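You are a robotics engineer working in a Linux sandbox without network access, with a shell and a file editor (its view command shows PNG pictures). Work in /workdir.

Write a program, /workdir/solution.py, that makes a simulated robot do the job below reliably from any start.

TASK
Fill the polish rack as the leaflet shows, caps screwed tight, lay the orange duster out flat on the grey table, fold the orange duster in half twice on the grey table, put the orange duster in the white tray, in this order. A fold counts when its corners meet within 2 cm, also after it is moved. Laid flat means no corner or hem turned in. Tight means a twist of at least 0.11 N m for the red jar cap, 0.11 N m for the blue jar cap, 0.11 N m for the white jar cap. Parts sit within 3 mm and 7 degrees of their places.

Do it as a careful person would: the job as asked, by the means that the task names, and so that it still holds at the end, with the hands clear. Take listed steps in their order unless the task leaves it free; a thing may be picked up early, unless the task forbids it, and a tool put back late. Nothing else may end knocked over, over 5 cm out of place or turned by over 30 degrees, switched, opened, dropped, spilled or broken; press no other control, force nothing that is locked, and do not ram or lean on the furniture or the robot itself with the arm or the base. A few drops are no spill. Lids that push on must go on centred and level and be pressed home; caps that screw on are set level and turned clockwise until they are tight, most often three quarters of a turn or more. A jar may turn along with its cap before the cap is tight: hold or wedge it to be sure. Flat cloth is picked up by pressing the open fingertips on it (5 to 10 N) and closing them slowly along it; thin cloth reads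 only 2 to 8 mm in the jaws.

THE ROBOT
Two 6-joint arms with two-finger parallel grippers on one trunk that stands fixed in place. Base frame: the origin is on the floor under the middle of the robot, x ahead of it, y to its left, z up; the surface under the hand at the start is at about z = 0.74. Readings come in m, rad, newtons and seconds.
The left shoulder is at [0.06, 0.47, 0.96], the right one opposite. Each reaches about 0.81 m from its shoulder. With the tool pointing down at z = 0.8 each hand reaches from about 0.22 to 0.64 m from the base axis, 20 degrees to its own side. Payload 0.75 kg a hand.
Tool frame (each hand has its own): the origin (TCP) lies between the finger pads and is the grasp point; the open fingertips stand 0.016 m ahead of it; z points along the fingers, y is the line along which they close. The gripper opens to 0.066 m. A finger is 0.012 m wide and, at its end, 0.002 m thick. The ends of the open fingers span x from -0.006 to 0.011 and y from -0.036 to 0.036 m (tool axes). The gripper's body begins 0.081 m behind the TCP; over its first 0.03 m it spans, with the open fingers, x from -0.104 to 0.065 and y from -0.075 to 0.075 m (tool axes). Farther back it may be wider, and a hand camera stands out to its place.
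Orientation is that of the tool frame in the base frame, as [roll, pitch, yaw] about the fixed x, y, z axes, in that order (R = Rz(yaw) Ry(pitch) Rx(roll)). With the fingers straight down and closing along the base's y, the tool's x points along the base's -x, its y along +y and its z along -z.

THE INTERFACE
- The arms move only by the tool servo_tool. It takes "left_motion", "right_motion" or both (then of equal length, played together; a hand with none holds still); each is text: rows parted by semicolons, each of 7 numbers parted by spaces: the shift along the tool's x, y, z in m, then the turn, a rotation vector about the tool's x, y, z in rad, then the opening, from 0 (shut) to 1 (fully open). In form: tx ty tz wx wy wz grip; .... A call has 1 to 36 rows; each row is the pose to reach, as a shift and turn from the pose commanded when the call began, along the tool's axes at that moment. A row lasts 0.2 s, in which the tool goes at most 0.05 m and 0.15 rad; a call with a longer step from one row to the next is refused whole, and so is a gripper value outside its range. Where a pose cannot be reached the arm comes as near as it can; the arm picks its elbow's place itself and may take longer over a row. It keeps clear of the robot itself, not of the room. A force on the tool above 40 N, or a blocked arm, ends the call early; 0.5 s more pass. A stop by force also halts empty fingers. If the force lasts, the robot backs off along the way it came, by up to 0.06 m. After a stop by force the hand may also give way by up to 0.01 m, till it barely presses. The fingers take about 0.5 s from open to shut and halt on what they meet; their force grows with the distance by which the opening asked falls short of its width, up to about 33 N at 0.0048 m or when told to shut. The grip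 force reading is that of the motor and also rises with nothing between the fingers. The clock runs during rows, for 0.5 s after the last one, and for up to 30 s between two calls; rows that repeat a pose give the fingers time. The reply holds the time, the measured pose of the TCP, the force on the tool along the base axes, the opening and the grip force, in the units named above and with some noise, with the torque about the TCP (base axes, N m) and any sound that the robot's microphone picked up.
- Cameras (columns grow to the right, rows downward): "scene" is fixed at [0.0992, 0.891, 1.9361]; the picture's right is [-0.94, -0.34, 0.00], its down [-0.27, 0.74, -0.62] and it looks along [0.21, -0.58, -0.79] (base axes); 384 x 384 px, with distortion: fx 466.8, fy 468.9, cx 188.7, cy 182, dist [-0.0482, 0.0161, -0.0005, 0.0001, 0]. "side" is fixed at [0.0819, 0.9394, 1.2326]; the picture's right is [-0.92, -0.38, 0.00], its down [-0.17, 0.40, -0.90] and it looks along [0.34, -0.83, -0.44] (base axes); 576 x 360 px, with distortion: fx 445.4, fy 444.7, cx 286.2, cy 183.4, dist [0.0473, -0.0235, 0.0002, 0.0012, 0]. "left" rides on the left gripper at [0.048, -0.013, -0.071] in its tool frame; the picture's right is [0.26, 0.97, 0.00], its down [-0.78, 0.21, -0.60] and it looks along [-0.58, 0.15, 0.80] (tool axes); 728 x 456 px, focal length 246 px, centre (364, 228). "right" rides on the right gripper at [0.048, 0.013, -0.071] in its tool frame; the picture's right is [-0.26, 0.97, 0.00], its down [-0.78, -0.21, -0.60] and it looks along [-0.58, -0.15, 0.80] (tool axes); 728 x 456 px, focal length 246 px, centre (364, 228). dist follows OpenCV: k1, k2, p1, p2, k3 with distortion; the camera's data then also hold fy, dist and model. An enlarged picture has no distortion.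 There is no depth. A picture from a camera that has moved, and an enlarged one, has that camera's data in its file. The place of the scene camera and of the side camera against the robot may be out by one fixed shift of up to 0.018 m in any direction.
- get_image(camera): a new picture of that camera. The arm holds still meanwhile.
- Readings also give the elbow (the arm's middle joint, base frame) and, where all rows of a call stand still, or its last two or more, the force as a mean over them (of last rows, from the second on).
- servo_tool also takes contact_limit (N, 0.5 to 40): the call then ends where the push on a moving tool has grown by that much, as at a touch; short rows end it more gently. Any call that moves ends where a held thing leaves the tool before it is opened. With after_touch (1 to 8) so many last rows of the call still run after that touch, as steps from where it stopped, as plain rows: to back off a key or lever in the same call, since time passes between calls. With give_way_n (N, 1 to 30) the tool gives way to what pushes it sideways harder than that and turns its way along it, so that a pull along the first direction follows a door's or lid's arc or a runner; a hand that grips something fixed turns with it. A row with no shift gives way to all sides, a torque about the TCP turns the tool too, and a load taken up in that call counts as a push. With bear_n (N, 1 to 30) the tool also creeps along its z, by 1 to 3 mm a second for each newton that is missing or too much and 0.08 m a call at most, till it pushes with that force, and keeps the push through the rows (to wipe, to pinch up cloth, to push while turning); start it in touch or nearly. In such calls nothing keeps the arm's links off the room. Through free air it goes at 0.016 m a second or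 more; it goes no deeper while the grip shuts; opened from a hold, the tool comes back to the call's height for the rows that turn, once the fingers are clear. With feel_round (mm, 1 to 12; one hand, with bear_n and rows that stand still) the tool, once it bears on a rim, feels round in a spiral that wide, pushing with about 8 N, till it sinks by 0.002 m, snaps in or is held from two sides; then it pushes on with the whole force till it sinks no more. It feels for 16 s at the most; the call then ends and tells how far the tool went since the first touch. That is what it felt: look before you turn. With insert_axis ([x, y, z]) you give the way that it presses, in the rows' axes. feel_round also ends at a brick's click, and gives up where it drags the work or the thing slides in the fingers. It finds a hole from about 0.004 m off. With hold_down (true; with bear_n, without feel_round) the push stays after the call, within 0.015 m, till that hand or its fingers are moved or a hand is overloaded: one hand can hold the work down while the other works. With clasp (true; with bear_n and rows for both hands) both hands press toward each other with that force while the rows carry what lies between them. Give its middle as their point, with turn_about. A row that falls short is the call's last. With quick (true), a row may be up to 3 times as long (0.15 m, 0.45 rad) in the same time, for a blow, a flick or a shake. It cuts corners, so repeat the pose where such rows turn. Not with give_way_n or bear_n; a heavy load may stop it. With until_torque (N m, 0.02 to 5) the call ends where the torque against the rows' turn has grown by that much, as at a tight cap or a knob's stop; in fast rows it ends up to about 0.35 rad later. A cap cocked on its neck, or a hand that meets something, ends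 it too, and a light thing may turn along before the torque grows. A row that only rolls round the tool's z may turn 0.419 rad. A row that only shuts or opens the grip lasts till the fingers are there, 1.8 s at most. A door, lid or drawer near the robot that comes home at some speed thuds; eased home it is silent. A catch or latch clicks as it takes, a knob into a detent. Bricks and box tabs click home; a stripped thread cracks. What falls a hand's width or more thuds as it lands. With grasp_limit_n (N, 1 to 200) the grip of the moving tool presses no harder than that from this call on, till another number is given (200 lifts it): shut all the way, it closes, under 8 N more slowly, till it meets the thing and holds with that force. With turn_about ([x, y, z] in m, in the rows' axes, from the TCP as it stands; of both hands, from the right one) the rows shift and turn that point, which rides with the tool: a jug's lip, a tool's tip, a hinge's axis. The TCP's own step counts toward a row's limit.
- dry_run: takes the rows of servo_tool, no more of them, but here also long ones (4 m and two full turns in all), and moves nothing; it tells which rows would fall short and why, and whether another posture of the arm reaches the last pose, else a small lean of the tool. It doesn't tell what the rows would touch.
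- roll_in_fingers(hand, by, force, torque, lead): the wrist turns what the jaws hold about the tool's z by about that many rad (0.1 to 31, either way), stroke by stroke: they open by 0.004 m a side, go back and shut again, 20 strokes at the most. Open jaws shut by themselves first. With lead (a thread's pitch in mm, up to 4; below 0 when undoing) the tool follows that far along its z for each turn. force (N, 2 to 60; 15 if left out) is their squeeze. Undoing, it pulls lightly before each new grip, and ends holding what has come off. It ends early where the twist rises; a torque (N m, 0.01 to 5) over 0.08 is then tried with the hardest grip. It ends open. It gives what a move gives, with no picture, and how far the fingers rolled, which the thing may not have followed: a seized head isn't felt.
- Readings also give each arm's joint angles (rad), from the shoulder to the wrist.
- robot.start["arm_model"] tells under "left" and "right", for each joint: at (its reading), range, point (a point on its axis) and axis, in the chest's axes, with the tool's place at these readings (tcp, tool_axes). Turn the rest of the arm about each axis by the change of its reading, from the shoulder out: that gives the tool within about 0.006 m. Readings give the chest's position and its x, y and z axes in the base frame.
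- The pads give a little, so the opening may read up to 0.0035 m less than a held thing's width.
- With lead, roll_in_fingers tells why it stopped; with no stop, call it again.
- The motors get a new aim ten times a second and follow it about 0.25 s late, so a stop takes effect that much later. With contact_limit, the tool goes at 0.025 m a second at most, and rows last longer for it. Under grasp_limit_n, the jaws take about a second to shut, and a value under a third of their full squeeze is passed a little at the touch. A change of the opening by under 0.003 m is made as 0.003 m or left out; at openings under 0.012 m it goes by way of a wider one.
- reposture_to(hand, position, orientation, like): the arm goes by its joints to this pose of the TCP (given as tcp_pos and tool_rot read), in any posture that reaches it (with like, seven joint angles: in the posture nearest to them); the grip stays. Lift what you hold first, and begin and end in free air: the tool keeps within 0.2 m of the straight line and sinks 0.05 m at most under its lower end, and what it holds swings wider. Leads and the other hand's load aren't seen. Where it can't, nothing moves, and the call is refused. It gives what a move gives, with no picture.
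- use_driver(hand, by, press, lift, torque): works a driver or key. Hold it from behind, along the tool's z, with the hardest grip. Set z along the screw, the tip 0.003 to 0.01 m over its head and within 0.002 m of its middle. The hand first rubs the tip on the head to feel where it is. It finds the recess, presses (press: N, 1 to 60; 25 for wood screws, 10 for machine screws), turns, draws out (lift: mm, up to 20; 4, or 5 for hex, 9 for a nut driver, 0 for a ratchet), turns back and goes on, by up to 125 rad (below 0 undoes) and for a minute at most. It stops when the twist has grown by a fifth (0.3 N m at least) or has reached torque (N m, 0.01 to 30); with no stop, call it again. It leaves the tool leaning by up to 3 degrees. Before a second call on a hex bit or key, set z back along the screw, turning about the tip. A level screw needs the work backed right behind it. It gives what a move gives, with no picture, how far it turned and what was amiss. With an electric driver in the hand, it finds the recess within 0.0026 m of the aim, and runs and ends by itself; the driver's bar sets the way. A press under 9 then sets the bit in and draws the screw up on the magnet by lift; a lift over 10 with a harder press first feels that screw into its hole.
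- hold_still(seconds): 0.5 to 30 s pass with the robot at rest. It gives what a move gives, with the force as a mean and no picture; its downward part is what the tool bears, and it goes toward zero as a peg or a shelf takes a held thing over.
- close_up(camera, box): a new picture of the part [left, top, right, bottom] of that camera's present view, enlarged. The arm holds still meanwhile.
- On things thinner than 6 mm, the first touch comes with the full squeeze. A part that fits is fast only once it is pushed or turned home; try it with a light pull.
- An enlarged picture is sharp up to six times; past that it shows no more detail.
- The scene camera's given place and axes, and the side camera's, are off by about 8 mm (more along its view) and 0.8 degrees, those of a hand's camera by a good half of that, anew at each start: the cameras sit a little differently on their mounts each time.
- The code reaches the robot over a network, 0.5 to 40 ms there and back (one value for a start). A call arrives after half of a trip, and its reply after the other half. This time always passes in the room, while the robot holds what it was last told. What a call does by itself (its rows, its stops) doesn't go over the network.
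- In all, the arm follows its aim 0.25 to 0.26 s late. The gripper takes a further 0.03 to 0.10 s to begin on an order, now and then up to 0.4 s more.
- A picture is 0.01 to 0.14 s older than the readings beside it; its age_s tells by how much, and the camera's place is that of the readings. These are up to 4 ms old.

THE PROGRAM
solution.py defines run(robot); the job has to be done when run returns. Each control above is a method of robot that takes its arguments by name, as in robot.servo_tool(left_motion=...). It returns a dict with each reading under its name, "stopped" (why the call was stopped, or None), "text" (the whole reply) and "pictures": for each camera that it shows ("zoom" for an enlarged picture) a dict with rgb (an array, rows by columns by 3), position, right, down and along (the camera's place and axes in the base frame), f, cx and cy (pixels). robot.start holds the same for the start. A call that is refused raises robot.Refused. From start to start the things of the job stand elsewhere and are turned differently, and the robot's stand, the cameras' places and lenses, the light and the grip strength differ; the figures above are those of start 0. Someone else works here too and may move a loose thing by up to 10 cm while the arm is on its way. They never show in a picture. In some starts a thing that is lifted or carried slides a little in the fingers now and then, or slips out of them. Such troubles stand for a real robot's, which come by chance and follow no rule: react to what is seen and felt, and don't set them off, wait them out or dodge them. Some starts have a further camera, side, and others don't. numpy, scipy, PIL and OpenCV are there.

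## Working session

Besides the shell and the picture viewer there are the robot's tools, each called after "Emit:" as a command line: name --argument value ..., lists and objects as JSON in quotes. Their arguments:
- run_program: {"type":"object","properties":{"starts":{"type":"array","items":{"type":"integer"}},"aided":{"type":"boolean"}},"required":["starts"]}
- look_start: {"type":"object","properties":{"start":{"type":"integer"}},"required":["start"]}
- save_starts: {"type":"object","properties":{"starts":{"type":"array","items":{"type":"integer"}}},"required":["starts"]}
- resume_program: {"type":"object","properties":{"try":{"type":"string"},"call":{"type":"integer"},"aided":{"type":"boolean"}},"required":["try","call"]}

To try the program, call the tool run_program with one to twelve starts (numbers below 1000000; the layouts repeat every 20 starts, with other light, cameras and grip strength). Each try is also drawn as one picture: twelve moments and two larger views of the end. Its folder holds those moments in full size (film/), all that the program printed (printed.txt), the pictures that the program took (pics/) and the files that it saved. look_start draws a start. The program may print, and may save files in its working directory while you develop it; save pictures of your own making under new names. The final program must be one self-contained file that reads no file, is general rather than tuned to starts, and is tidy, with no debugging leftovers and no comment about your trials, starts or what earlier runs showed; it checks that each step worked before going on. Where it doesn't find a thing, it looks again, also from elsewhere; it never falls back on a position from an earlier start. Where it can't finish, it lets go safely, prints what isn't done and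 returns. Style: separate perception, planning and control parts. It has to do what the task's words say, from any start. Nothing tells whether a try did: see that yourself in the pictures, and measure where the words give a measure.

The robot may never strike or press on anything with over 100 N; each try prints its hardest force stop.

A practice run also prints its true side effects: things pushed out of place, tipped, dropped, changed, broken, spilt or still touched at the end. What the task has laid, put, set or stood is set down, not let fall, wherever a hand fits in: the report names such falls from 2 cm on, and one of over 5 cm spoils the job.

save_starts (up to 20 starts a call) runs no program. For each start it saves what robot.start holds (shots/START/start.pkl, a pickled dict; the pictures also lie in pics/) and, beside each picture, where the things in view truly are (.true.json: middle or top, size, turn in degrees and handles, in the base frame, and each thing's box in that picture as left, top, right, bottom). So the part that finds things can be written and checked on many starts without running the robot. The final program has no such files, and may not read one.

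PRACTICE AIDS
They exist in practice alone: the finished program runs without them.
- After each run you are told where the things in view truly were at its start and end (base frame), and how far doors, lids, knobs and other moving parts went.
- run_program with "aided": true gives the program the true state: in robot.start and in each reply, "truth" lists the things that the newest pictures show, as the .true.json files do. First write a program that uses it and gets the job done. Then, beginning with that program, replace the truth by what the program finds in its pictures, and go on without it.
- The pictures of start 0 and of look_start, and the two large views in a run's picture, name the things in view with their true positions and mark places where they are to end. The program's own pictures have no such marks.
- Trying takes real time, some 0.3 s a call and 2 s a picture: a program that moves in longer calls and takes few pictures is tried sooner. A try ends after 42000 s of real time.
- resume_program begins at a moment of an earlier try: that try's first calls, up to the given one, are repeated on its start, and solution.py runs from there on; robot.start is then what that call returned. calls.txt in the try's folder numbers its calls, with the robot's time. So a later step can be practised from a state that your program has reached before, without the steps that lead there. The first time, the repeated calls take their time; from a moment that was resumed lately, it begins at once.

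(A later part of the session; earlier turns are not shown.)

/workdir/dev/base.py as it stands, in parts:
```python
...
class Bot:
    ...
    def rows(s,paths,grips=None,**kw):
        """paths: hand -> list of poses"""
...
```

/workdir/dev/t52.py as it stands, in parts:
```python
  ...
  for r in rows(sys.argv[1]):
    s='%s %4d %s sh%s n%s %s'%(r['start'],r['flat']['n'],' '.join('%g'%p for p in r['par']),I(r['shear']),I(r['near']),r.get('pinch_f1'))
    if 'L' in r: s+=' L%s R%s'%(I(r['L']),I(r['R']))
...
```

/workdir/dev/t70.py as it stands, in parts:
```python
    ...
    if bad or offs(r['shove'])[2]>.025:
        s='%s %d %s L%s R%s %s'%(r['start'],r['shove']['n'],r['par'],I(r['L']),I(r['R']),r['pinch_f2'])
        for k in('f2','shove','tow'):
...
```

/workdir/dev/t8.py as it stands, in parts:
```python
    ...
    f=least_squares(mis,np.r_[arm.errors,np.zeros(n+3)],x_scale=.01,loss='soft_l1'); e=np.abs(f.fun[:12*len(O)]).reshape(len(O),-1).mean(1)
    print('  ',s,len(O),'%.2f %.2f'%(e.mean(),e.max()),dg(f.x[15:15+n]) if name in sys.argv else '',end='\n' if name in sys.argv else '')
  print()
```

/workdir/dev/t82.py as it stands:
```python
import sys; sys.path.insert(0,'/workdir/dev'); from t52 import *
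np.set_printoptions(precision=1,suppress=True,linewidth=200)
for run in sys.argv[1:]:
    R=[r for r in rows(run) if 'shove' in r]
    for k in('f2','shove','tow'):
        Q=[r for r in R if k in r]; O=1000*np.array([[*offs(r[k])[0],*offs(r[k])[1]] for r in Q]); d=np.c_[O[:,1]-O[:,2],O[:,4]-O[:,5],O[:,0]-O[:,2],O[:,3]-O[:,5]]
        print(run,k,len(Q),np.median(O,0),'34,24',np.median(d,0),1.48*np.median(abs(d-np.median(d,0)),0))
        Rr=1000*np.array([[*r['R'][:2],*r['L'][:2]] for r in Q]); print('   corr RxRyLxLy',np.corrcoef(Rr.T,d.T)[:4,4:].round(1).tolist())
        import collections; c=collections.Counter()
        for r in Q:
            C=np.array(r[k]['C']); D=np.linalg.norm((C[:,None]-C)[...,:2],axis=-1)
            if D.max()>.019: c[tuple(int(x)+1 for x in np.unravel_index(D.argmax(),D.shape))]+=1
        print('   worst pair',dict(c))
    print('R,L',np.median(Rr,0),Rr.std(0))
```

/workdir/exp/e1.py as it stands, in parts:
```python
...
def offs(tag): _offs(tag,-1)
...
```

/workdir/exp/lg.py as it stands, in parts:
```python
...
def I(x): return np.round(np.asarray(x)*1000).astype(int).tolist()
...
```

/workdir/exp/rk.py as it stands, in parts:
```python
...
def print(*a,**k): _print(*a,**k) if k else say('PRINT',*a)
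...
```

```bash
cd /workdir
python dev/t82.py 126 | grep -v corr; python - <<'EOF'
import sys; sys.path.insert(0,'/workdir/dev'); from t52 import *
import collections
R=list(rows('126'))
M=lambda r,k:1000*offs(r[k])[2] if k in r else 99
good=lambda r:M(r,'shove')<19.3 and M(r,'tow')<19
gate=lambda r:r.get('gap_shove',99)<19.3 and r.get('gap_tow',99)<19
for s in sorted({r['start'] for r in R}):
    Q=[r for r in R if r['start']==s]; print(s,len(Q),sum(map(good,Q)),sum(map(gate,Q)),end=' | ')
print()
for j in range(4):
    for v in sorted({r['par'][j] for r in R}):
        Q=[r for r in R if r['par'][j]==v]; print(j,v,len(Q),'%.2f %.2f'%(np.mean([good(r) for r in Q]),np.mean([gate(r) for r in Q])),'big',round(np.mean([M(r,'shove')>24 for r in Q]),2),end=' | ')
    print()
Q=[r for r in R if 'L' in r]
for lo,hi in((-9,5),(5,7),(7,9),(9,11),(11,14),(14,99)):
    q=[r for r in Q if lo<=1000*r['L'][1]<hi]; print('Ly',lo,hi,len(q),'%.2f %.2f'%(np.mean([good(r) for r in q]),np.mean([gate(r) for r in q])),np.median([M(r,'shove') for r in q]).round(1),'inf',sum(r.get('gap_shove',0)>90 for r in q),sum(r.get('gap_tow',0)>90 for r in q))
print('big:')
for r in Q:
    if M(r,'shove')>22 and 'f2' in r: o=offs(r['f2']); print(r['start'],*['%g'%p for p in r['par']],r.get('pinch_f1'),r.get('pinch_f2'),('L%s R%s |%s /%s'%(I(r['L']),I(r['R']),I(o[0]),I(o[1]))).replace('  ',' '))
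EOF
```

```text
126 f2 116 [ 8.8 11.8 -2.7  9.   7.4  3. ] 34,24 [15.   5.1 11.8  6.4] [3.  4.8 3.4 5. ]
   worst pair {(1, 3): 18, (3, 4): 14, (1, 4): 5, (2, 4): 11, (1, 2): 5, (2, 3): 1}
126 shove 116 [ 8.7 12.  -1.9  8.7  6.   2.2] 34,24 [15.1  6.2 10.9  7.9] [3.2 5.2 3.4 5.6]
   worst pair {(1, 3): 18, (3, 4): 12, (1, 4): 5, (2, 4): 11, (1, 2): 5, (2, 3): 1}
126 tow 78 [ 8.4 12.2 -3.9  1.6 -0.8 -4.2] 34,24 [16.8  2.2 12.6  5.6] [4.4 6.8 3.6 8.4]
   worst pair {(3, 4): 20, (1, 4): 3, (2, 4): 6, (1, 2): 2, (1, 3): 3}
R,L [7.1 5.9 8.6 8. ] [3.8 3.7 4.8 4.7]
632 10 2 1 | 633 12 3 1 | 634 10 2 1 | 635 8 4 3 | 636 10 3 1 | 637 11 5 3 | 638 8 3 1 | 639 12 2 1 | 640 8 3 2 | 641 10 3 2 | 644 11 5 2 | 650 10 5 4 | 
0 46.0 71 0.32 0.20 big 0.28 | 0 52.0 49 0.35 0.16 big 0.27 | 
1 0.0 56 0.30 0.12 big 0.25 | 1 0.25 64 0.36 0.23 big 0.3 | 
2 0.0 62 0.34 0.21 big 0.16 | 2 0.25 58 0.33 0.16 big 0.4 | 
3 0.0 66 0.30 0.17 big 0.3 | 3 3.0 54 0.37 0.20 big 0.24 | 
Ly -9 5 26 0.19 0.19 18.0 inf 3 3
Ly 5 7 13 0.31 0.15 17.9 inf 1 2
Ly 7 9 19 0.74 0.26 16.6 inf 11 1
Ly 9 11 15 0.67 0.33 15.7 inf 4 4
Ly 11 14 13 0.54 0.38 19.1 inf 2 0
Ly 14 99 34 0.00 0.00 34.6 inf 1 3
big:
632 52 0.25 0.25 0 [4.4, 5.6] [7.4] L 18 30  3 R 8  9  4 | 29 34 21 / 17 18 15
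632 46 0 0.25 3 [5.9, 6.7] [9.2] L 21 21 14 R 12  6  9 | 20 29 14 / 22 20 10
632 46 0.25 0 3 [3.7, 4.1] [8.5] L 9 15  2 R 4  5  6 | 10 11 -11 / 7 -1  5
633 52 0 0.25 3 [4.2, 7.9] [6.9] L 8 22  3 R 29 21 -2 | 23 22  2 / 8 11 -10
633 52 0.25 0.25 3 [4.9, 4.6] [7.2] L 23 22  5 R 6 10  2 | 22 25 11 / 22 24 22
633 52 0.25 0 0 [7.8, 4.2] [9.7] L -7 24  2 R 26 24  0 | 24 19 24 / -4 -1 -22
633 46 0 0.25 3 [4.0, 4.0] [11.4] L 13  6  1 R 22  6 -7 | 7 13 -2 / 13  9 -10
633 46 0.25 0.25 0 [4.2, 4.2] [8.8] L-14 23 -4 R 16 17 14 | 23 24 17 /-13 -6 -22
634 46 0.25 0 3 [5.9, 4.4] [8.1] L 12 31  9 R 1 12 12 | 32 21 17 / 11 20 19
634 52 0 0 0 [4.4, 4.4] [8.5] L 6 16  0 R 19 14  0 | 16 17  1 / 6  5 -23
634 46 0 0.25 0 [4.1, 4.4] [6.3] L 6 10  6 R 16 12  1 | 10 12 -6 / 5  4 -12
635 46 0.25 0.25 0 [6.7, 4.6] [8.7] L 21 27  7 R 10  9  2 | 25 24 13 / 21 27 18
636 46 0 0.25 3 [4.2, 4.2] [7.8] L 28 21 10 R 12  6  1 | 22 29 10 / 27 31 21
636 46 0.25 0.25 3 [4.3, 4.2] [7.8] L 23 29  4 R 10  8  0 | 26 27 16 / 22 21 18
636 46 0 0.25 0 [4.2, 4.5] [8.2] L 23 33  2 R 12 12 11 | 31 33 20 / 25 25 13
636 46 0 0.25 0 [3.8, 4.0] [7.0] L 12  9 -1 R 11 10 12 | 9 14  4 / 13 -7 -13
636 46 0.25 0.25 0 [4.0, 3.8] [7.7] L 13 12  2 R 12  9  1 | 8 10 -15 / 13  1  5
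636 46 0 0 0 [5.8, 5.8] [7.8] L 11  3 -1 R 7  3  7 | 1  4 -16 / 10  4 -11
637 52 0.25 0 3 [5.0, 5.9] [8.8] L 29 17  6 R 8  4  4 | 17 18  2 / 30 30 26
637 52 0 0.25 0 [4.3, 6.3] [7.6] L 25 25  7 R 14  4  1 | 24 24  7 / 26 28 17
638 52 0.25 0.25 0 [4.8, 4.4] [8.2] L 12 41  1 R 20 21  1 | 42 34 38 / 12 18  0
638 52 0 0.25 3 [4.1, 8.2] [8.2] L 14  9  0 R 22  5 -8 | 8 12 -1 / 15  6 -6
639 46 0.25 0.25 3 [4.1, 4.2] [7.6] L 1 14  3 R 8 18 14 | 14  9 -20 / 1  6 14
639 46 0.25 0.25 0 [4.3, 4.2] [7.7] L 20 30  5 R 10 10  8 | 29 33 23 / 19 20 15
639 52 0 0 0 [6.1, 8.7] [7.9] L -9 23  6 R 20 22 11 | 22 23 23 / -7  2 -16
639 52 0.25 0.25 0 [4.2, 8.7] [7.3] L-13 22 -4 R 6 19 17 | 22 26 13 /-15 17 11
641 46 0.25 0.25 0 [7.1, 8.0] [8.4] L 20 24  4 R 10  8  3 | 25 25 11 / 22 26 17
641 46 0 0 0 [7.3, 5.3] [7.8] L 17 32 15 R 13 11  1 | 29 28 12 / 20 16  3
644 46 0.25 0.25 3 [4.0, 4.2] [8.4] L 13 12  0 R 16  9  5 | 11  4 -2 / 14  8 -8
644 52 0 0 0 [6.7, 8.7] [8.7] L-11 21  5 R 20 19  1 | 22 16  7 / -9 -4 -17
644 46 0 0 0 [6.5, 4.4] [11.6] L 6 -3 13 R 5 -4  7 | -2  9 -16 / 6  0  3
650 52 0.25 0.25 0 [5.6, 4.4] [7.2] L 14 30  6 R 11 13  3 | 30 32 21 / 16 10 15
650 46 0.25 0.25 0 [5.6, 4.4] [8.8] L 20 24  6 R 6  6  2 | 24 30 14 / 21 22 17
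```

```bash
cd /workdir && ls && cmp solution.py dev/final_v120.py && echo same && wc -l src/*.py && ls runs | tail -5 && ls runs/126*/v | head -5 && ls runs/126*/v/*.ins | wc -l; nproc; free -g
```

```text
build.py
dev
exp
l.sh
lc.sh
o.sh
pics
runs
shots
solution.py
src
start0
view
same
   134 src/a_geometry.py
   282 src/b_control.py
   289 src/c_views.py
    76 src/d_rack.py
   157 src/e_parts.py
    51 src/f_table.py
   141 src/g_cloth.py
    78 src/g_corners.py
    75 src/h_plan.py
   123 src/i_grips.py
   141 src/i_hands.py
   115 src/i_ways.py
    90 src/j_job.py
   287 src/k_rack_job.py
   426 src/l_cloth_job.py
    18 src/m_run.py
  2483 total
126_start639
126_start640
126_start641
126_start644
126_start650
runs/126_start632/v:
0003.pkl
0004.pkl
0006.pkl
0008.pkl
164
2
               total        used        free      shared  buff/cache   available
Mem:               3           0           3           0           0           3
Swap:              0           0           0
```

```bash
cd /workdir && cat src/l_cloth_job.py
```

```text
MAT_SIZE = (0.27, 0.29, MAT - TABLE)
CORNER_GAP = 0.02


class DusterWork:
    """Lays the duster out flat between the mat and the dish, folds it twice and puts it in the tray."""

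    def __init__(self, bench):
        self.bench, self.body = bench, bench.body
        self.left, self.right = self.arms = bench.body.arms
        self.mat = self.edge = self.front = self.homes = self.trail = None
        self.chance = np.random.default_rng(0)

    def boxes(self):
        placed = [(self.bench.rack, RACK_SIZE), (self.bench.rack @ pose(position=POCKET_X * X), (0.052, 0.25, 0.071)),
                  (self.mat, MAT_SIZE), (self.bench.dish, DISH.size), (self.bench.tray, TRAY.size)]
        return [box for box in placed if box[0] is not None]

    def zone(self):
        return along_outline(rectangle(self.front[0] + SIDE / 2, self.front[1], 0.32, 0.3, TABLE), 0.05)[0]

    def free_corner(self):
        """Where the table's near edge meets the line of the mat's right edge."""
        for side, aside in itertools.product((None, X, -Y), (0.23, 0.3)):
            start = at_height(self.bench.rack[:3, 3], TABLE) - [0.13, aside - 0.04, 0]
            view = self.bench.view_of(self.left, start + rectangle(-0.06, 0.02, 0.24, 0.2, 0), side)
            runs = [bare_run(view, start, direction) for direction in (-X, Y)]
            if None not in runs and 0.05 < runs[0] < 0.3 and runs[1] < aside - 0.04:
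                return start + [-runs[0], runs[1], 0]
        raise Setback("the free part of the table was not found")

    def slide(self, pattern, frame, goal):
        """Takes the dish or the tray by its right wall and slides it to a goal; returns where it then stands."""
        for _ in range(3):
            ahead = heading(wrap(bearing(frame[:3, 0]), 2 * np.pi / pattern.turns))
            turn = wrap(bearing(goal[:3, 0]) - bearing(ahead), 2 * np.pi / pattern.turns)
            if norm((goal - frame)[:2, 3]) < 0.018 and abs(turn) < 0.09:
                break
            motion = pose(rot(turn * Z), at_height(goal[:3, 3] - rot(turn * Z) @ frame[:3, 3], 0))
            inward = np.cross(Z, ahead)
            inner = at_height(frame[:3, 3] - (pattern.size[1] / 2 - 0.018) * inward - 0.078 * ahead, TABLE + 0.011)
            hold = min(pinch_stances(self.right, inner, inward, 0, 0.032, [], motion=motion), key=lambda option: option[0])[1]
            self.hover({self.right: hold}, 0.06, 0.032)
            self.body.move({self.right: hold}, speed=0.06, rest=1)
            self.body.set_grip([self.right], 0, grasp_limit_n=25)
            self.body.move({self.right: shifted(hold, 0.004 * Z)}, speed=0.03, pressing=True)
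            self.body.move({self.right: shifted(motion @ hold, 0.004 * Z)}, speed=0.06, turn_rate=0.25, pressing=True)
            self.body.move({self.right: motion @ hold}, speed=0.03, rest=1, pressing=True)
            self.body.set_grip([self.right], 0.024)
            self.withdraw({self.right: UPRIGHT})
            frame = self.bench.locate(pattern, goal[:3, 3])
        return frame

    def draw_tray_near(self):
        """Slides the tray to just behind the dish, where the right hand reaches well."""
        near = pose(rot(-0.1 * Z), [apply(self.bench.dish, DISH.box())[:, 0].max() + 0.132, self.bench.dish[1, 3], TABLE])
        self.bench.tray = self.slide(TRAY, self.bench.locate(TRAY, self.bench.tray[:3, 3]), near)

    def make_room(self):
        """Finds the place for the duster, and slides the dish and the tray aside if that is too narrow."""
        self.edge, mat_side = self.free_corner()[:2]
        self.mat = pose(position=[self.edge + 0.21, mat_side + MAT_SIZE[1] / 2, TABLE])
        self.bench.dish = self.bench.locate(DISH, self.bench.dish[:3, 3])
        self.bench.tray = self.bench.locate(TRAY, [self.edge + 0.39, mat_side - 0.52, TABLE])
        self.homes = self.bench.dish, self.bench.tray
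        left_side = min(mat_side, 0.23)
        x, y = self.bench.dish[:2, 3]
        if apply(self.bench.dish, DISH.box())[:, 1].max() > left_side - 0.375:
            aside = pose(position=[min(x, self.edge + 0.135), left_side - 0.4 - DISH.size[1] / 2, TABLE])
            self.bench.dish = self.slide(DISH, self.bench.dish, aside)
        if apply(self.bench.tray, TRAY.box())[:, 1].max() > left_side - 0.375:
            self.draw_tray_near()
        y = left_side - 0.2
        farthest = min(arm.shoulder[0] + np.sqrt(0.67 ** 2 - (abs(y - arm.shoulder[1]) - SIDE / 2) ** 2) for arm in self.arms)
        self.front = np.array([max(self.edge + 0.045, min(0.33, farthest - SIDE)), y, TABLE])

    def put_back(self):
        """Slides the tray and the dish to where they stood."""
        dish, tray = self.homes
        self.bench.tray = self.slide(TRAY, self.bench.locate(TRAY, self.bench.tray[:3, 3]), tray)
        self.bench.dish = self.slide(DISH, self.bench.locate(DISH, self.bench.dish[:3, 3]), dish)
        if max(norm((frame - home)[:2, 3]) for frame, home in zip((self.bench.dish, self.bench.tray), self.homes)) > 0.04:
            raise Setback("the dish or the tray is not back in its place")

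    def survey(self, points=None, z=TABLE + THICKNESS):
        """The duster's outline, from views of both hands, until all of it has been seen."""
        points, views = self.zone() if points is None else points, []
        for arm in [self.right, self.left] * 3:
            if norm((np.mean(points, axis=0) - arm.shoulder)[:2]) < 0.78:
                views.append(self.bench.view_of(arm, points))
            spread = Spread(views, z) if views else None
            if spread is None or spread.area < 0.1 * SIDE ** 2:
                points = along_outline(rectangle(self.front[0] + 0.2, 0.25 * arm.sense, 0.4, 0.5, TABLE), 0.06)[0]
            elif len(views) > 1 and not len(spread.unseen):
                return spread
            else:
                points = np.vstack([spread.unseen[::3], spread.outline[::100 if len(spread.unseen) else 20]])
        if spread.area < 0.1 * SIDE ** 2:
            raise Setback("the duster was not found")
        return spread

    def glide(self, ways, **options):
        """Takes the fingertips through waypoints, and goes on after a slip if the hands still hold the duster."""
        routes = {arm: route for arm, (_, route) in plan_ways({arm: arm.tool for arm in ways}, ways, self.boxes()).items()}
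        if any(route is None for route in routes.values()):
            raise Setback("the hands cannot go their way")
        for _ in range(3):
            stopped = self.body.trace(routes, **options)
            if not stopped:
                return
            if "left the tool" not in stopped:
                break
            self.check_hold(ways)
            passed = np.argmin(sum(norm(route - arm.joints) for arm, route in routes.items()))
            routes = {arm: route[passed:] for arm, route in routes.items()}
        raise Setback("a move with the duster was cut short")

    def carry(self, legs, speed):
        for leg in legs:
            self.check_hold(leg)
            self.glide(leg, speed=speed, rest=2)

    def withdraw(self, aways):
        """Takes the hands up and a little to the side."""
        self.glide({arm: [(tip_of(arm.tool) + step, yaw_of(arm.tool), lean_of(arm.tool))
                          for step in (0.015 * away + 0.02 * Z, 0.025 * away + 0.08 * Z)] for arm, away in aways.items()}, speed=0.12)

    def hover(self, goals, height=0.06, opening=FULL_OPENING):
        others = {arm: parking(arm) for arm in self.arms if arm not in goals}
        self.body.move({arm: shifted(frame, height * Z) for arm, frame in goals.items()} | others, grip=opening / FULL_OPENING)

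    def pinch(self, goals, width, depth, thickest, roll=0.0):
        """Presses the open fingertips down and closes them slowly along the cloth, with a roll; returns the hands' poses."""
        self.hover(goals)
        goals = {arm: shifted(frame, (TABLE - apply(frame, [[0, y, FINGERTIP] for y in (-width / 2, width / 2)])[:, 2].min()) * Z)
                 for arm, frame in goals.items()}
        self.body.move({arm: shifted(frame, 0.03 * Z) for arm, frame in goals.items()}, speed=0.1, grip=width / FULL_OPENING)
        self.body.move({arm: shifted(frame, 0.012 * Z) for arm, frame in goals.items()}, speed=0.08, rest=1)
        for arm, frame in goals.items():
            self.body.line_up(arm, FINGERTIP * Z, tip_of(frame), -Z, 0.0015)
        self.body.move({arm: shifted(frame, -depth * Z) for arm, frame in goals.items()}, speed=0.05, rest=1, pressing=True)
        gaps = [*np.arange(width - 0.008, 0.012, -0.008), 0, 0]
        closing = [[0, 0, 0, 0, 0, roll * min(1, (width - gap) / (width - 0.018)), gap / FULL_OPENING] for gap in gaps]
        if self.body.servo({arm: closing for arm in goals}, grasp_limit_n=FULL_FORCE)["stopped"]:
            self.body.set_grip(list(goals), 0)
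        self.check_hold(goals, thickest)
        return {arm: arm.tool for arm in goals}

    def check_hold(self, arms, thickest=0.03):
        for arm in arms:
            if not 0.0012 < arm.opening < thickest:
                raise Setback(f"the {arm.side} hand has no good hold of the duster")

    def let_go(self):
        """Opens the hands and lifts them clear. If the duster is held up, one hand first makes way and the other lowers it."""
        other, arm = sorted(self.arms, key=lambda arm: arm.opening * (arm.grip == 0))
        place = self.front + [0.14, -0.1 * arm.sense, 0]
        with contextlib.suppress(Setback):
            if arm.grip == 0 and arm.opening > 0.0012 and tip_of(arm.tool)[2] > TABLE + 0.05:
                self.body.set_grip([other], 0.045)
                self.body.move({other: parking(other)})
                self.glide({arm: [(at_height(place, z), easy_yaw(arm, yaw_of(arm.tool), place), UPRIGHT)
                                  for z in (tip_of(arm.tool)[2], TABLE + 0.045)]}, speed=0.12)
        self.body.set_grip(self.arms, 0.045)
        for arm in self.arms:
            with contextlib.suppress(Setback):
                if tip_of(arm.tool)[2] < TABLE + 0.08:
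                    self.withdraw({arm: -0.5 * arm.sense * Y})

    def open_on_table(self, aways, rise=0.004, opening=0.035):
        """Opens the hands that have laid the duster down, and draws them away."""
        self.body.move({arm: shifted(arm.tool, rise * Z) for arm in aways}, speed=0.02, grip=opening / FULL_OPENING, rest=2)
        self.withdraw(aways)

    def draw_out(self, arm):
        """Lifts the duster by the one hand that holds it, and lays it down in a line."""
        self.carry(line_legs(self.front, {arm: arm.tool}), 0.17)
        self.open_on_table({arm: UPRIGHT})

    def take_from(self, box, attempt):
        """Takes the duster out of the dish or the tray, if it lies there; later attempts reach deeper, nearer its middle."""
        heap = Spread([self.bench.view_of(self.right, apply(box, DISH.box(0.04)))], TABLE + 0.03)
        if heap.area < 0.05 * SIDE ** 2 or np.abs(apply(inv(box), heap.centre)[:2]).max() > 0.11:
            return False
        outward = heap.outline[np.argmax(norm(heap.outline - heap.centre))] - heap.centre
        local = np.clip(apply(inv(box), heap.centre + 0.4 * 0.6 ** attempt * outward), -0.062, 0.062)
        tip = at_height(apply(box, local), TABLE + max(0.005, 0.011 - 0.003 * attempt))
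        options = pinch_stances(self.right, tip, np.cross(outward, Z), 0.8, 0, self.boxes()[:2])
        goals = {self.right: min(options, key=lambda option: option[0])[1]}
        self.hover(goals, 0.09, 0.05)
        self.body.move(goals, speed=0.06, pressing=True)
        self.body.set_grip([self.right], 0, 4, grasp_limit_n=FULL_FORCE)
        self.draw_out(self.right)
        return True

    def shake_open(self, spread, misses):
        """Pinches the top layer with one hand, so that any folds fall open, and draws the duster out from there."""
        indices, likeness = spread.tips()
        tips = spread.at(indices[np.argsort(misses * self.chance.random(len(indices)) - likeness)])
        places = [spread.centre + share * (tip - spread.centre) for share in (self.chance.uniform(0.45, 0.7), 0.3) for tip in tips]
        pile = min(0.016, THICKNESS * SIDE ** 2 / spread.area)
        for place in filter(spread.covers, [*places, spread.centre]):
            arm = min(self.arms, key=lambda arm: norm(arm.shoulder - place))
            inward = heading(bearing(spread.centre - place) + misses * self.chance.uniform(-1, 1))
            try:
                options = pinch_stances(arm, at_height(place + PINCH_WIDTH / 2 * inward, TABLE), inward, 1.0, PINCH_WIDTH, self.boxes())
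            except Setback:
                continue
            self.pinch({arm: min(options, key=lambda option: option[0])[1]}, PINCH_WIDTH, min(0.006, 0.01 + 0.002 * misses - pile), 0.04)
            return self.draw_out(arm)
        raise Setback("the duster lies out of reach")

    def lay_by_hem(self, spread, misses):
        """Lifts the duster by a hem in both hands, lets it hang out, and draws it onto the table; tells whether it could."""
        for options, length, offset in hem_pinches(self.arms, spread, self.boxes())[misses:misses + 4]:
            legs_from = functools.partial(hem_legs, self.front, length, offset)
            try:
                goals = choose_hold(options, legs_from, self.boxes())
            except Setback:
                continue
            self.carry(legs_from(self.pinch(goals, PINCH_WIDTH, 0.005, 0.014)), 0.13)
            self.open_on_table({arm: -heading(0.2 * arm.sense) for arm in goals})
            return True
        return False

    def crease_place(self):
        """Where the crease of the first fold is laid."""
        return np.array([max(0.345, self.edge + 0.045), self.front[1] + 0.028, TABLE])

    def ridge_hold(self, spread):
        """The poses that pinch up the duster's middle line; None unless it lies flat on the bare table, within reach."""
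        if not spread.is_flat() or clearance(spread.outline, self.boxes()) < 0.004 or spread.outline[:, 0].min() < self.edge:
            return None
        far_left, far_right, near_left, near_right = corners = spread.corners()
        leftward = unit(far_left + near_left - far_right - near_right)
        away = np.cross(leftward, Z)
        tips = {arm: at_height(corners.mean(axis=0) - 0.001 * away - 0.105 * arm.sense * leftward, TABLE) for arm in self.arms}
        closing = rot(-RIDGE_SKEW * Z) @ away
        try:
            options = {arm: pinch_stances(arm, tip + RIDGE_WIDTH / 2 * closing, closing, 0, RIDGE_WIDTH, self.boxes() + fences(arm, tips))
                       for arm, tip in tips.items()}
            return choose_hold(options, functools.partial(ridge_legs, self.crease_place()), self.boxes())
        except Setback:
            return None

    def spread_out(self, folded):
        """Takes the duster from where it is and lays it out again and again; returns the hold for folding it, once it is flat."""
        boxes, misses, stalls, area = [self.bench.dish], 0, 0, 0.0
        for _ in range(60):
            try:
                if boxes and self.take_from(boxes[0], misses):
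                    misses = 0
                boxes = []
                spread = self.survey()
                hold = self.ridge_hold(spread)
                if hold:
                    return hold
                stalls, area = (stalls + 1) * (abs(spread.area - area) < 0.04 * SIDE ** 2), spread.area
                boxes = [box for box in (self.bench.dish, self.bench.tray) if np.abs(apply(inv(box), spread.centre)[:2]).max() < 0.1]
                if boxes:
                    continue
                stuck = (folded and area < 0.7 * SIDE ** 2) or stalls >= (2 if area < 0.95 * SIDE ** 2 else 5)
                if stuck or not self.lay_by_hem(spread, misses):
                    self.shake_open(spread, misses)
                    folded, stalls = False, 0
                misses = 0
            except Setback as setback:
                print(f"Trying again, as {setback}.")
                misses += 1
                self.let_go()
        raise Setback("the duster would not lie flat")

    def fold_once(self, hold):
        """Pinches up the middle line with both hands, so that the halves hang side by side, and lays them down."""
        crease = self.crease_place()
        self.carry(ridge_legs(crease, self.pinch(hold, RIDGE_WIDTH, 0.005, 0.012, -RIDGE_SKEW)), 0.1)
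        self.open_on_table({arm: -X for arm in hold})
        strip = self.survey(along_outline(rectangle(crease[0] + SIDE / 4, crease[1], 0.18, 0.3, TABLE), 0.05)[0], TABLE + 2 * THICKNESS)
        if not strip.is_rectangle(0.131, SIDE, 0.016):
            raise Setback("the first fold is not true")
        return strip

    def far_left_corner(self, expected):
        """The far left corner of the folded duster and the way its far hem runs, as the left hand sees them."""
        around = expected + rectangle(-0.06, -0.02, 0.2, 0.14, 0)
        for side in (Y, None):
            self.body.move({self.left: vantage(self.left, around, side)}, grip=1, rest=1)
            end = Spread([self.body.look(self.left)], TABLE + 0.007).left_end(expected)
            if end is not None:
                self.body.move({self.left: parking(self.left)})
                return end
        raise Setback("the left end of the duster is not where it was")

    def fold_twice(self, strip):
        """Pinches the right end, draws the duster toward that arm's side, and takes this end over to the other one."""
        arm, (far_left, far_right, near_left, near_right) = self.right, strip.corners()
        way = unit(far_left + near_left - far_right - near_right)
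        hem = strip.edge(far_right + END_INSET * np.cross(Z, way), way)
        room = strip.centre[1] - apply(self.bench.dish, DISH.box())[:, 1].max()
        back = np.clip(room - 0.065, 0, 0.16) * way
        legs_from = functools.partial(end_legs, way, back, far_left - back, way)
        options = {arm: pinch_stances(arm, at_height(hem + 0.044 * way, TABLE), way, 0, END_WIDTH, self.boxes(), (0.12, 0.3, 0.2))}
        starts = self.pinch(choose_hold(options, legs_from, self.boxes()), END_WIDTH, 0.005, 0.013)
        self.carry(legs_from(starts)[:1], 0.1)
        corner, onward = self.far_left_corner(far_left - back)
        self.carry(end_legs(way, back, corner, onward, starts)[1:], 0.1)
        self.open_on_table({arm: onward})
        self.trail = np.cross(onward, Z)
        return self.survey_stack(corner - SIDE / 4 * (onward + self.trail))

    def shove(self, start, turn, end, width=0.05):
        """Presses the open fingertips lightly on the folded duster, turns it and slides it to a place."""
        arm, legs_from = self.right, functools.partial(shove_legs, turn, end)
        options = {arm: pinch_stances(arm, start, heading(arm.bearing_to(end) - turn + np.pi / 2), 0, 0, self.boxes()[:3])}
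        goals = choose_hold(options, legs_from, self.boxes())
        self.hover(goals, 0.05, width)
        self.body.move({arm: shifted(goals[arm], 0.013 * Z)}, speed=0.08, rest=1)
        self.body.move(goals, speed=0.03, rest=1, pressing=True)
        self.glide(legs_from(goals)[0], speed=0.08, rest=1, pressing=True)
        self.withdraw({arm: UPRIGHT})

    def scoop(self, frame, crease):
        """Slides the lower fingertip along the table under a crease, while the upper one comes down on top."""
        arm, width, across = self.right, 0.056, frame[:3, 1] * np.sign(frame[2, 1])
        frame = shifted(frame, crease - 0.008 * self.trail + width / 2 * across - tip_of(frame))
        self.hover({arm: frame}, 0.05, width)
        self.body.move({arm: shifted(frame, 0.012 * Z)}, speed=0.08, rest=1)
        self.body.line_up(arm, FINGERTIP * Z, tip_of(frame), -Z, 0.0015)
        self.body.move({arm: shifted(frame, -0.003 * Z)}, speed=0.04, rest=1, pressing=True)
        sliding = [(0.033 * share * self.trail - share * (width - 0.02) / 2 * across, width - share * (width - 0.02))
                   for share in np.minimum(np.arange(1, 9) / 7, 1)]
        for steps in (sliding, [(0.0055 * across, 0)] * 3):
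            rows = [[*(shift @ frame[:3, :3]), 0, 0, 0, gap / FULL_OPENING] for shift, gap in steps]
            self.body.servo({arm: rows}, grasp_limit_n=FULL_FORCE)

    def tow(self, stack):
        """Scoops the duster up by the crease of its first fold, and draws it into the tray."""
        arm, legs_from = self.right, functools.partial(tow_legs, self.bench.tray, self.trail)
        crease = at_height(stack.edge(stack.centre - SIDE / 4 * self.trail, self.trail), TABLE)
        options = pinch_stances(arm, crease + 0.013 * self.trail + 0.019 * Z, self.trail, 0, 0, self.boxes(), (SCOOP_TILT, 0.65, 0.55))
        self.scoop(choose_hold({arm: options}, legs_from, self.boxes())[arm], crease)
        self.carry(legs_from({arm: arm.tool}), 0.06)
        self.trail = square_to(self.bench.tray, Y)
        self.open_on_table({arm: -self.trail}, 0.01, 0.04)

    def side_view(self, target, azimuth, lowest):
        """An enlarged picture of a point from low down at one side."""
        for swing, arm in itertools.product((0, 0.2, -0.2), sorted(self.arms, key=lambda arm: norm(target + 0.2 * heading(azimuth) - arm.shoulder))):
            frame = low_vantage(arm, target, azimuth + swing, self.boxes(), lowest)
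            if frame is not None:
                self.hover({arm: frame})
                self.body.move({arm: frame}, rest=2)
                view = self.body.look(arm, target + rectangle(0, 0, 0.06, 0.06, 0.008), 0.005)
                self.body.move({arm: shifted(frame, 0.06 * Z)})
                return view
        raise Setback("the duster's corners cannot be seen from the side")

    def corner_gap(self, stack, lowest):
        """How far apart the four corners of the folded duster lie, seen from two sides; infinite if they do not show."""
        outward = self.trail + np.cross(Z, self.trail)
        corner = stack.outline[np.argmax(stack.outline @ outward)] - 0.004 * outward - 0.002 * Z
        return layer_gap([self.side_view(corner, bearing(self.trail) + turn, lowest) for turn in (0.35, 1.92)], corner, outward)

    def survey_stack(self, place, z=TABLE):
        stack = self.survey(along_outline(rectangle(*place[:2], 0.2, 0.2, z), 0.04)[0], z + 3 * THICKNESS)
        self.trail = stack.axis(self.trail)
        if not stack.is_rectangle(0.13, 0.13, 0.022):
            raise Setback("the folded duster is not square")
        return stack

    def bring_beside_tray(self, stack):
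        """Slides the folded duster to the left of the tray, with the crease of its first fold toward the tray."""
        self.draw_tray_near()
        place = self.bench.tray[:3, 3] + [-0.04, 0.265, 0]
        place[0] = min(place[0], self.right.shoulder[0] + np.sqrt(0.66 ** 2 - (place[1] - self.right.shoulder[1]) ** 2))
        for _ in range(4):
            turn, off = wrap(np.pi / 2 - 0.1 - bearing(self.trail)), norm((stack.centre - place)[:2])
            if abs(turn) < 0.2 and off < 0.02:
                break
            self.shove(at_height(stack.centre, TABLE + 0.011), turn, at_height(place, TABLE + 0.011))
            trail, self.trail = self.trail, rot(turn * Z) @ self.trail
            stack = self.survey_stack(place)
            if off > 0.1 and norm((stack.centre - place)[:2]) > 0.8 * off:
                self.trail = stack.axis(trail)
        return stack

    def put_away(self, stack):
        self.tow(stack)
        self.bench.tray = self.bench.locate(TRAY, self.bench.tray[:3, 3])
        stack = self.survey_stack(self.bench.tray[:3, 3], TABLE + 0.004)
        if np.abs(apply(inv(self.bench.tray), stack.outline)[:, :2]).max() > TRAY.size[0] / 2 - 0.003:
            raise Setback("the duster is not within the tray's walls")
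        return stack

    def fold_and_put_away(self):
        """Does the three steps in their order, and begins anew with laying out whenever one of them goes wrong.

        The corners are to meet with a millimetre to spare, less after many attempts. The last attempts put away any fold.
        """
        for attempt in range(24):
            allowed = min(CORNER_GAP - 0.001 + 0.00006 * attempt, CORNER_GAP) if attempt < 21 else np.inf
            hold = self.spread_out(attempt > 0)
            try:
                stack = self.bring_beside_tray(self.fold_twice(self.fold_once(hold)))
                on_table = self.corner_gap(stack, 0.35)
                if on_table > allowed + 0.0003:
                    raise Setback("its corners do not meet")
                in_tray = self.corner_gap(self.put_away(stack), 0.45)
                if in_tray > allowed:
                    raise Setback("its corners came apart on the way into the tray")
                return max(on_table - 0.0003, in_tray) <= CORNER_GAP
            except Setback as setback:
                print(f"Laying the duster out again, as {setback}.")
                self.let_go()
        return False

    def finish(self):
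        self.make_room()
        try:
            if not self.fold_and_put_away():
                raise Setback("the duster would not stay folded with its corners together")
        finally:
            self.let_go()
            self.put_back()
```

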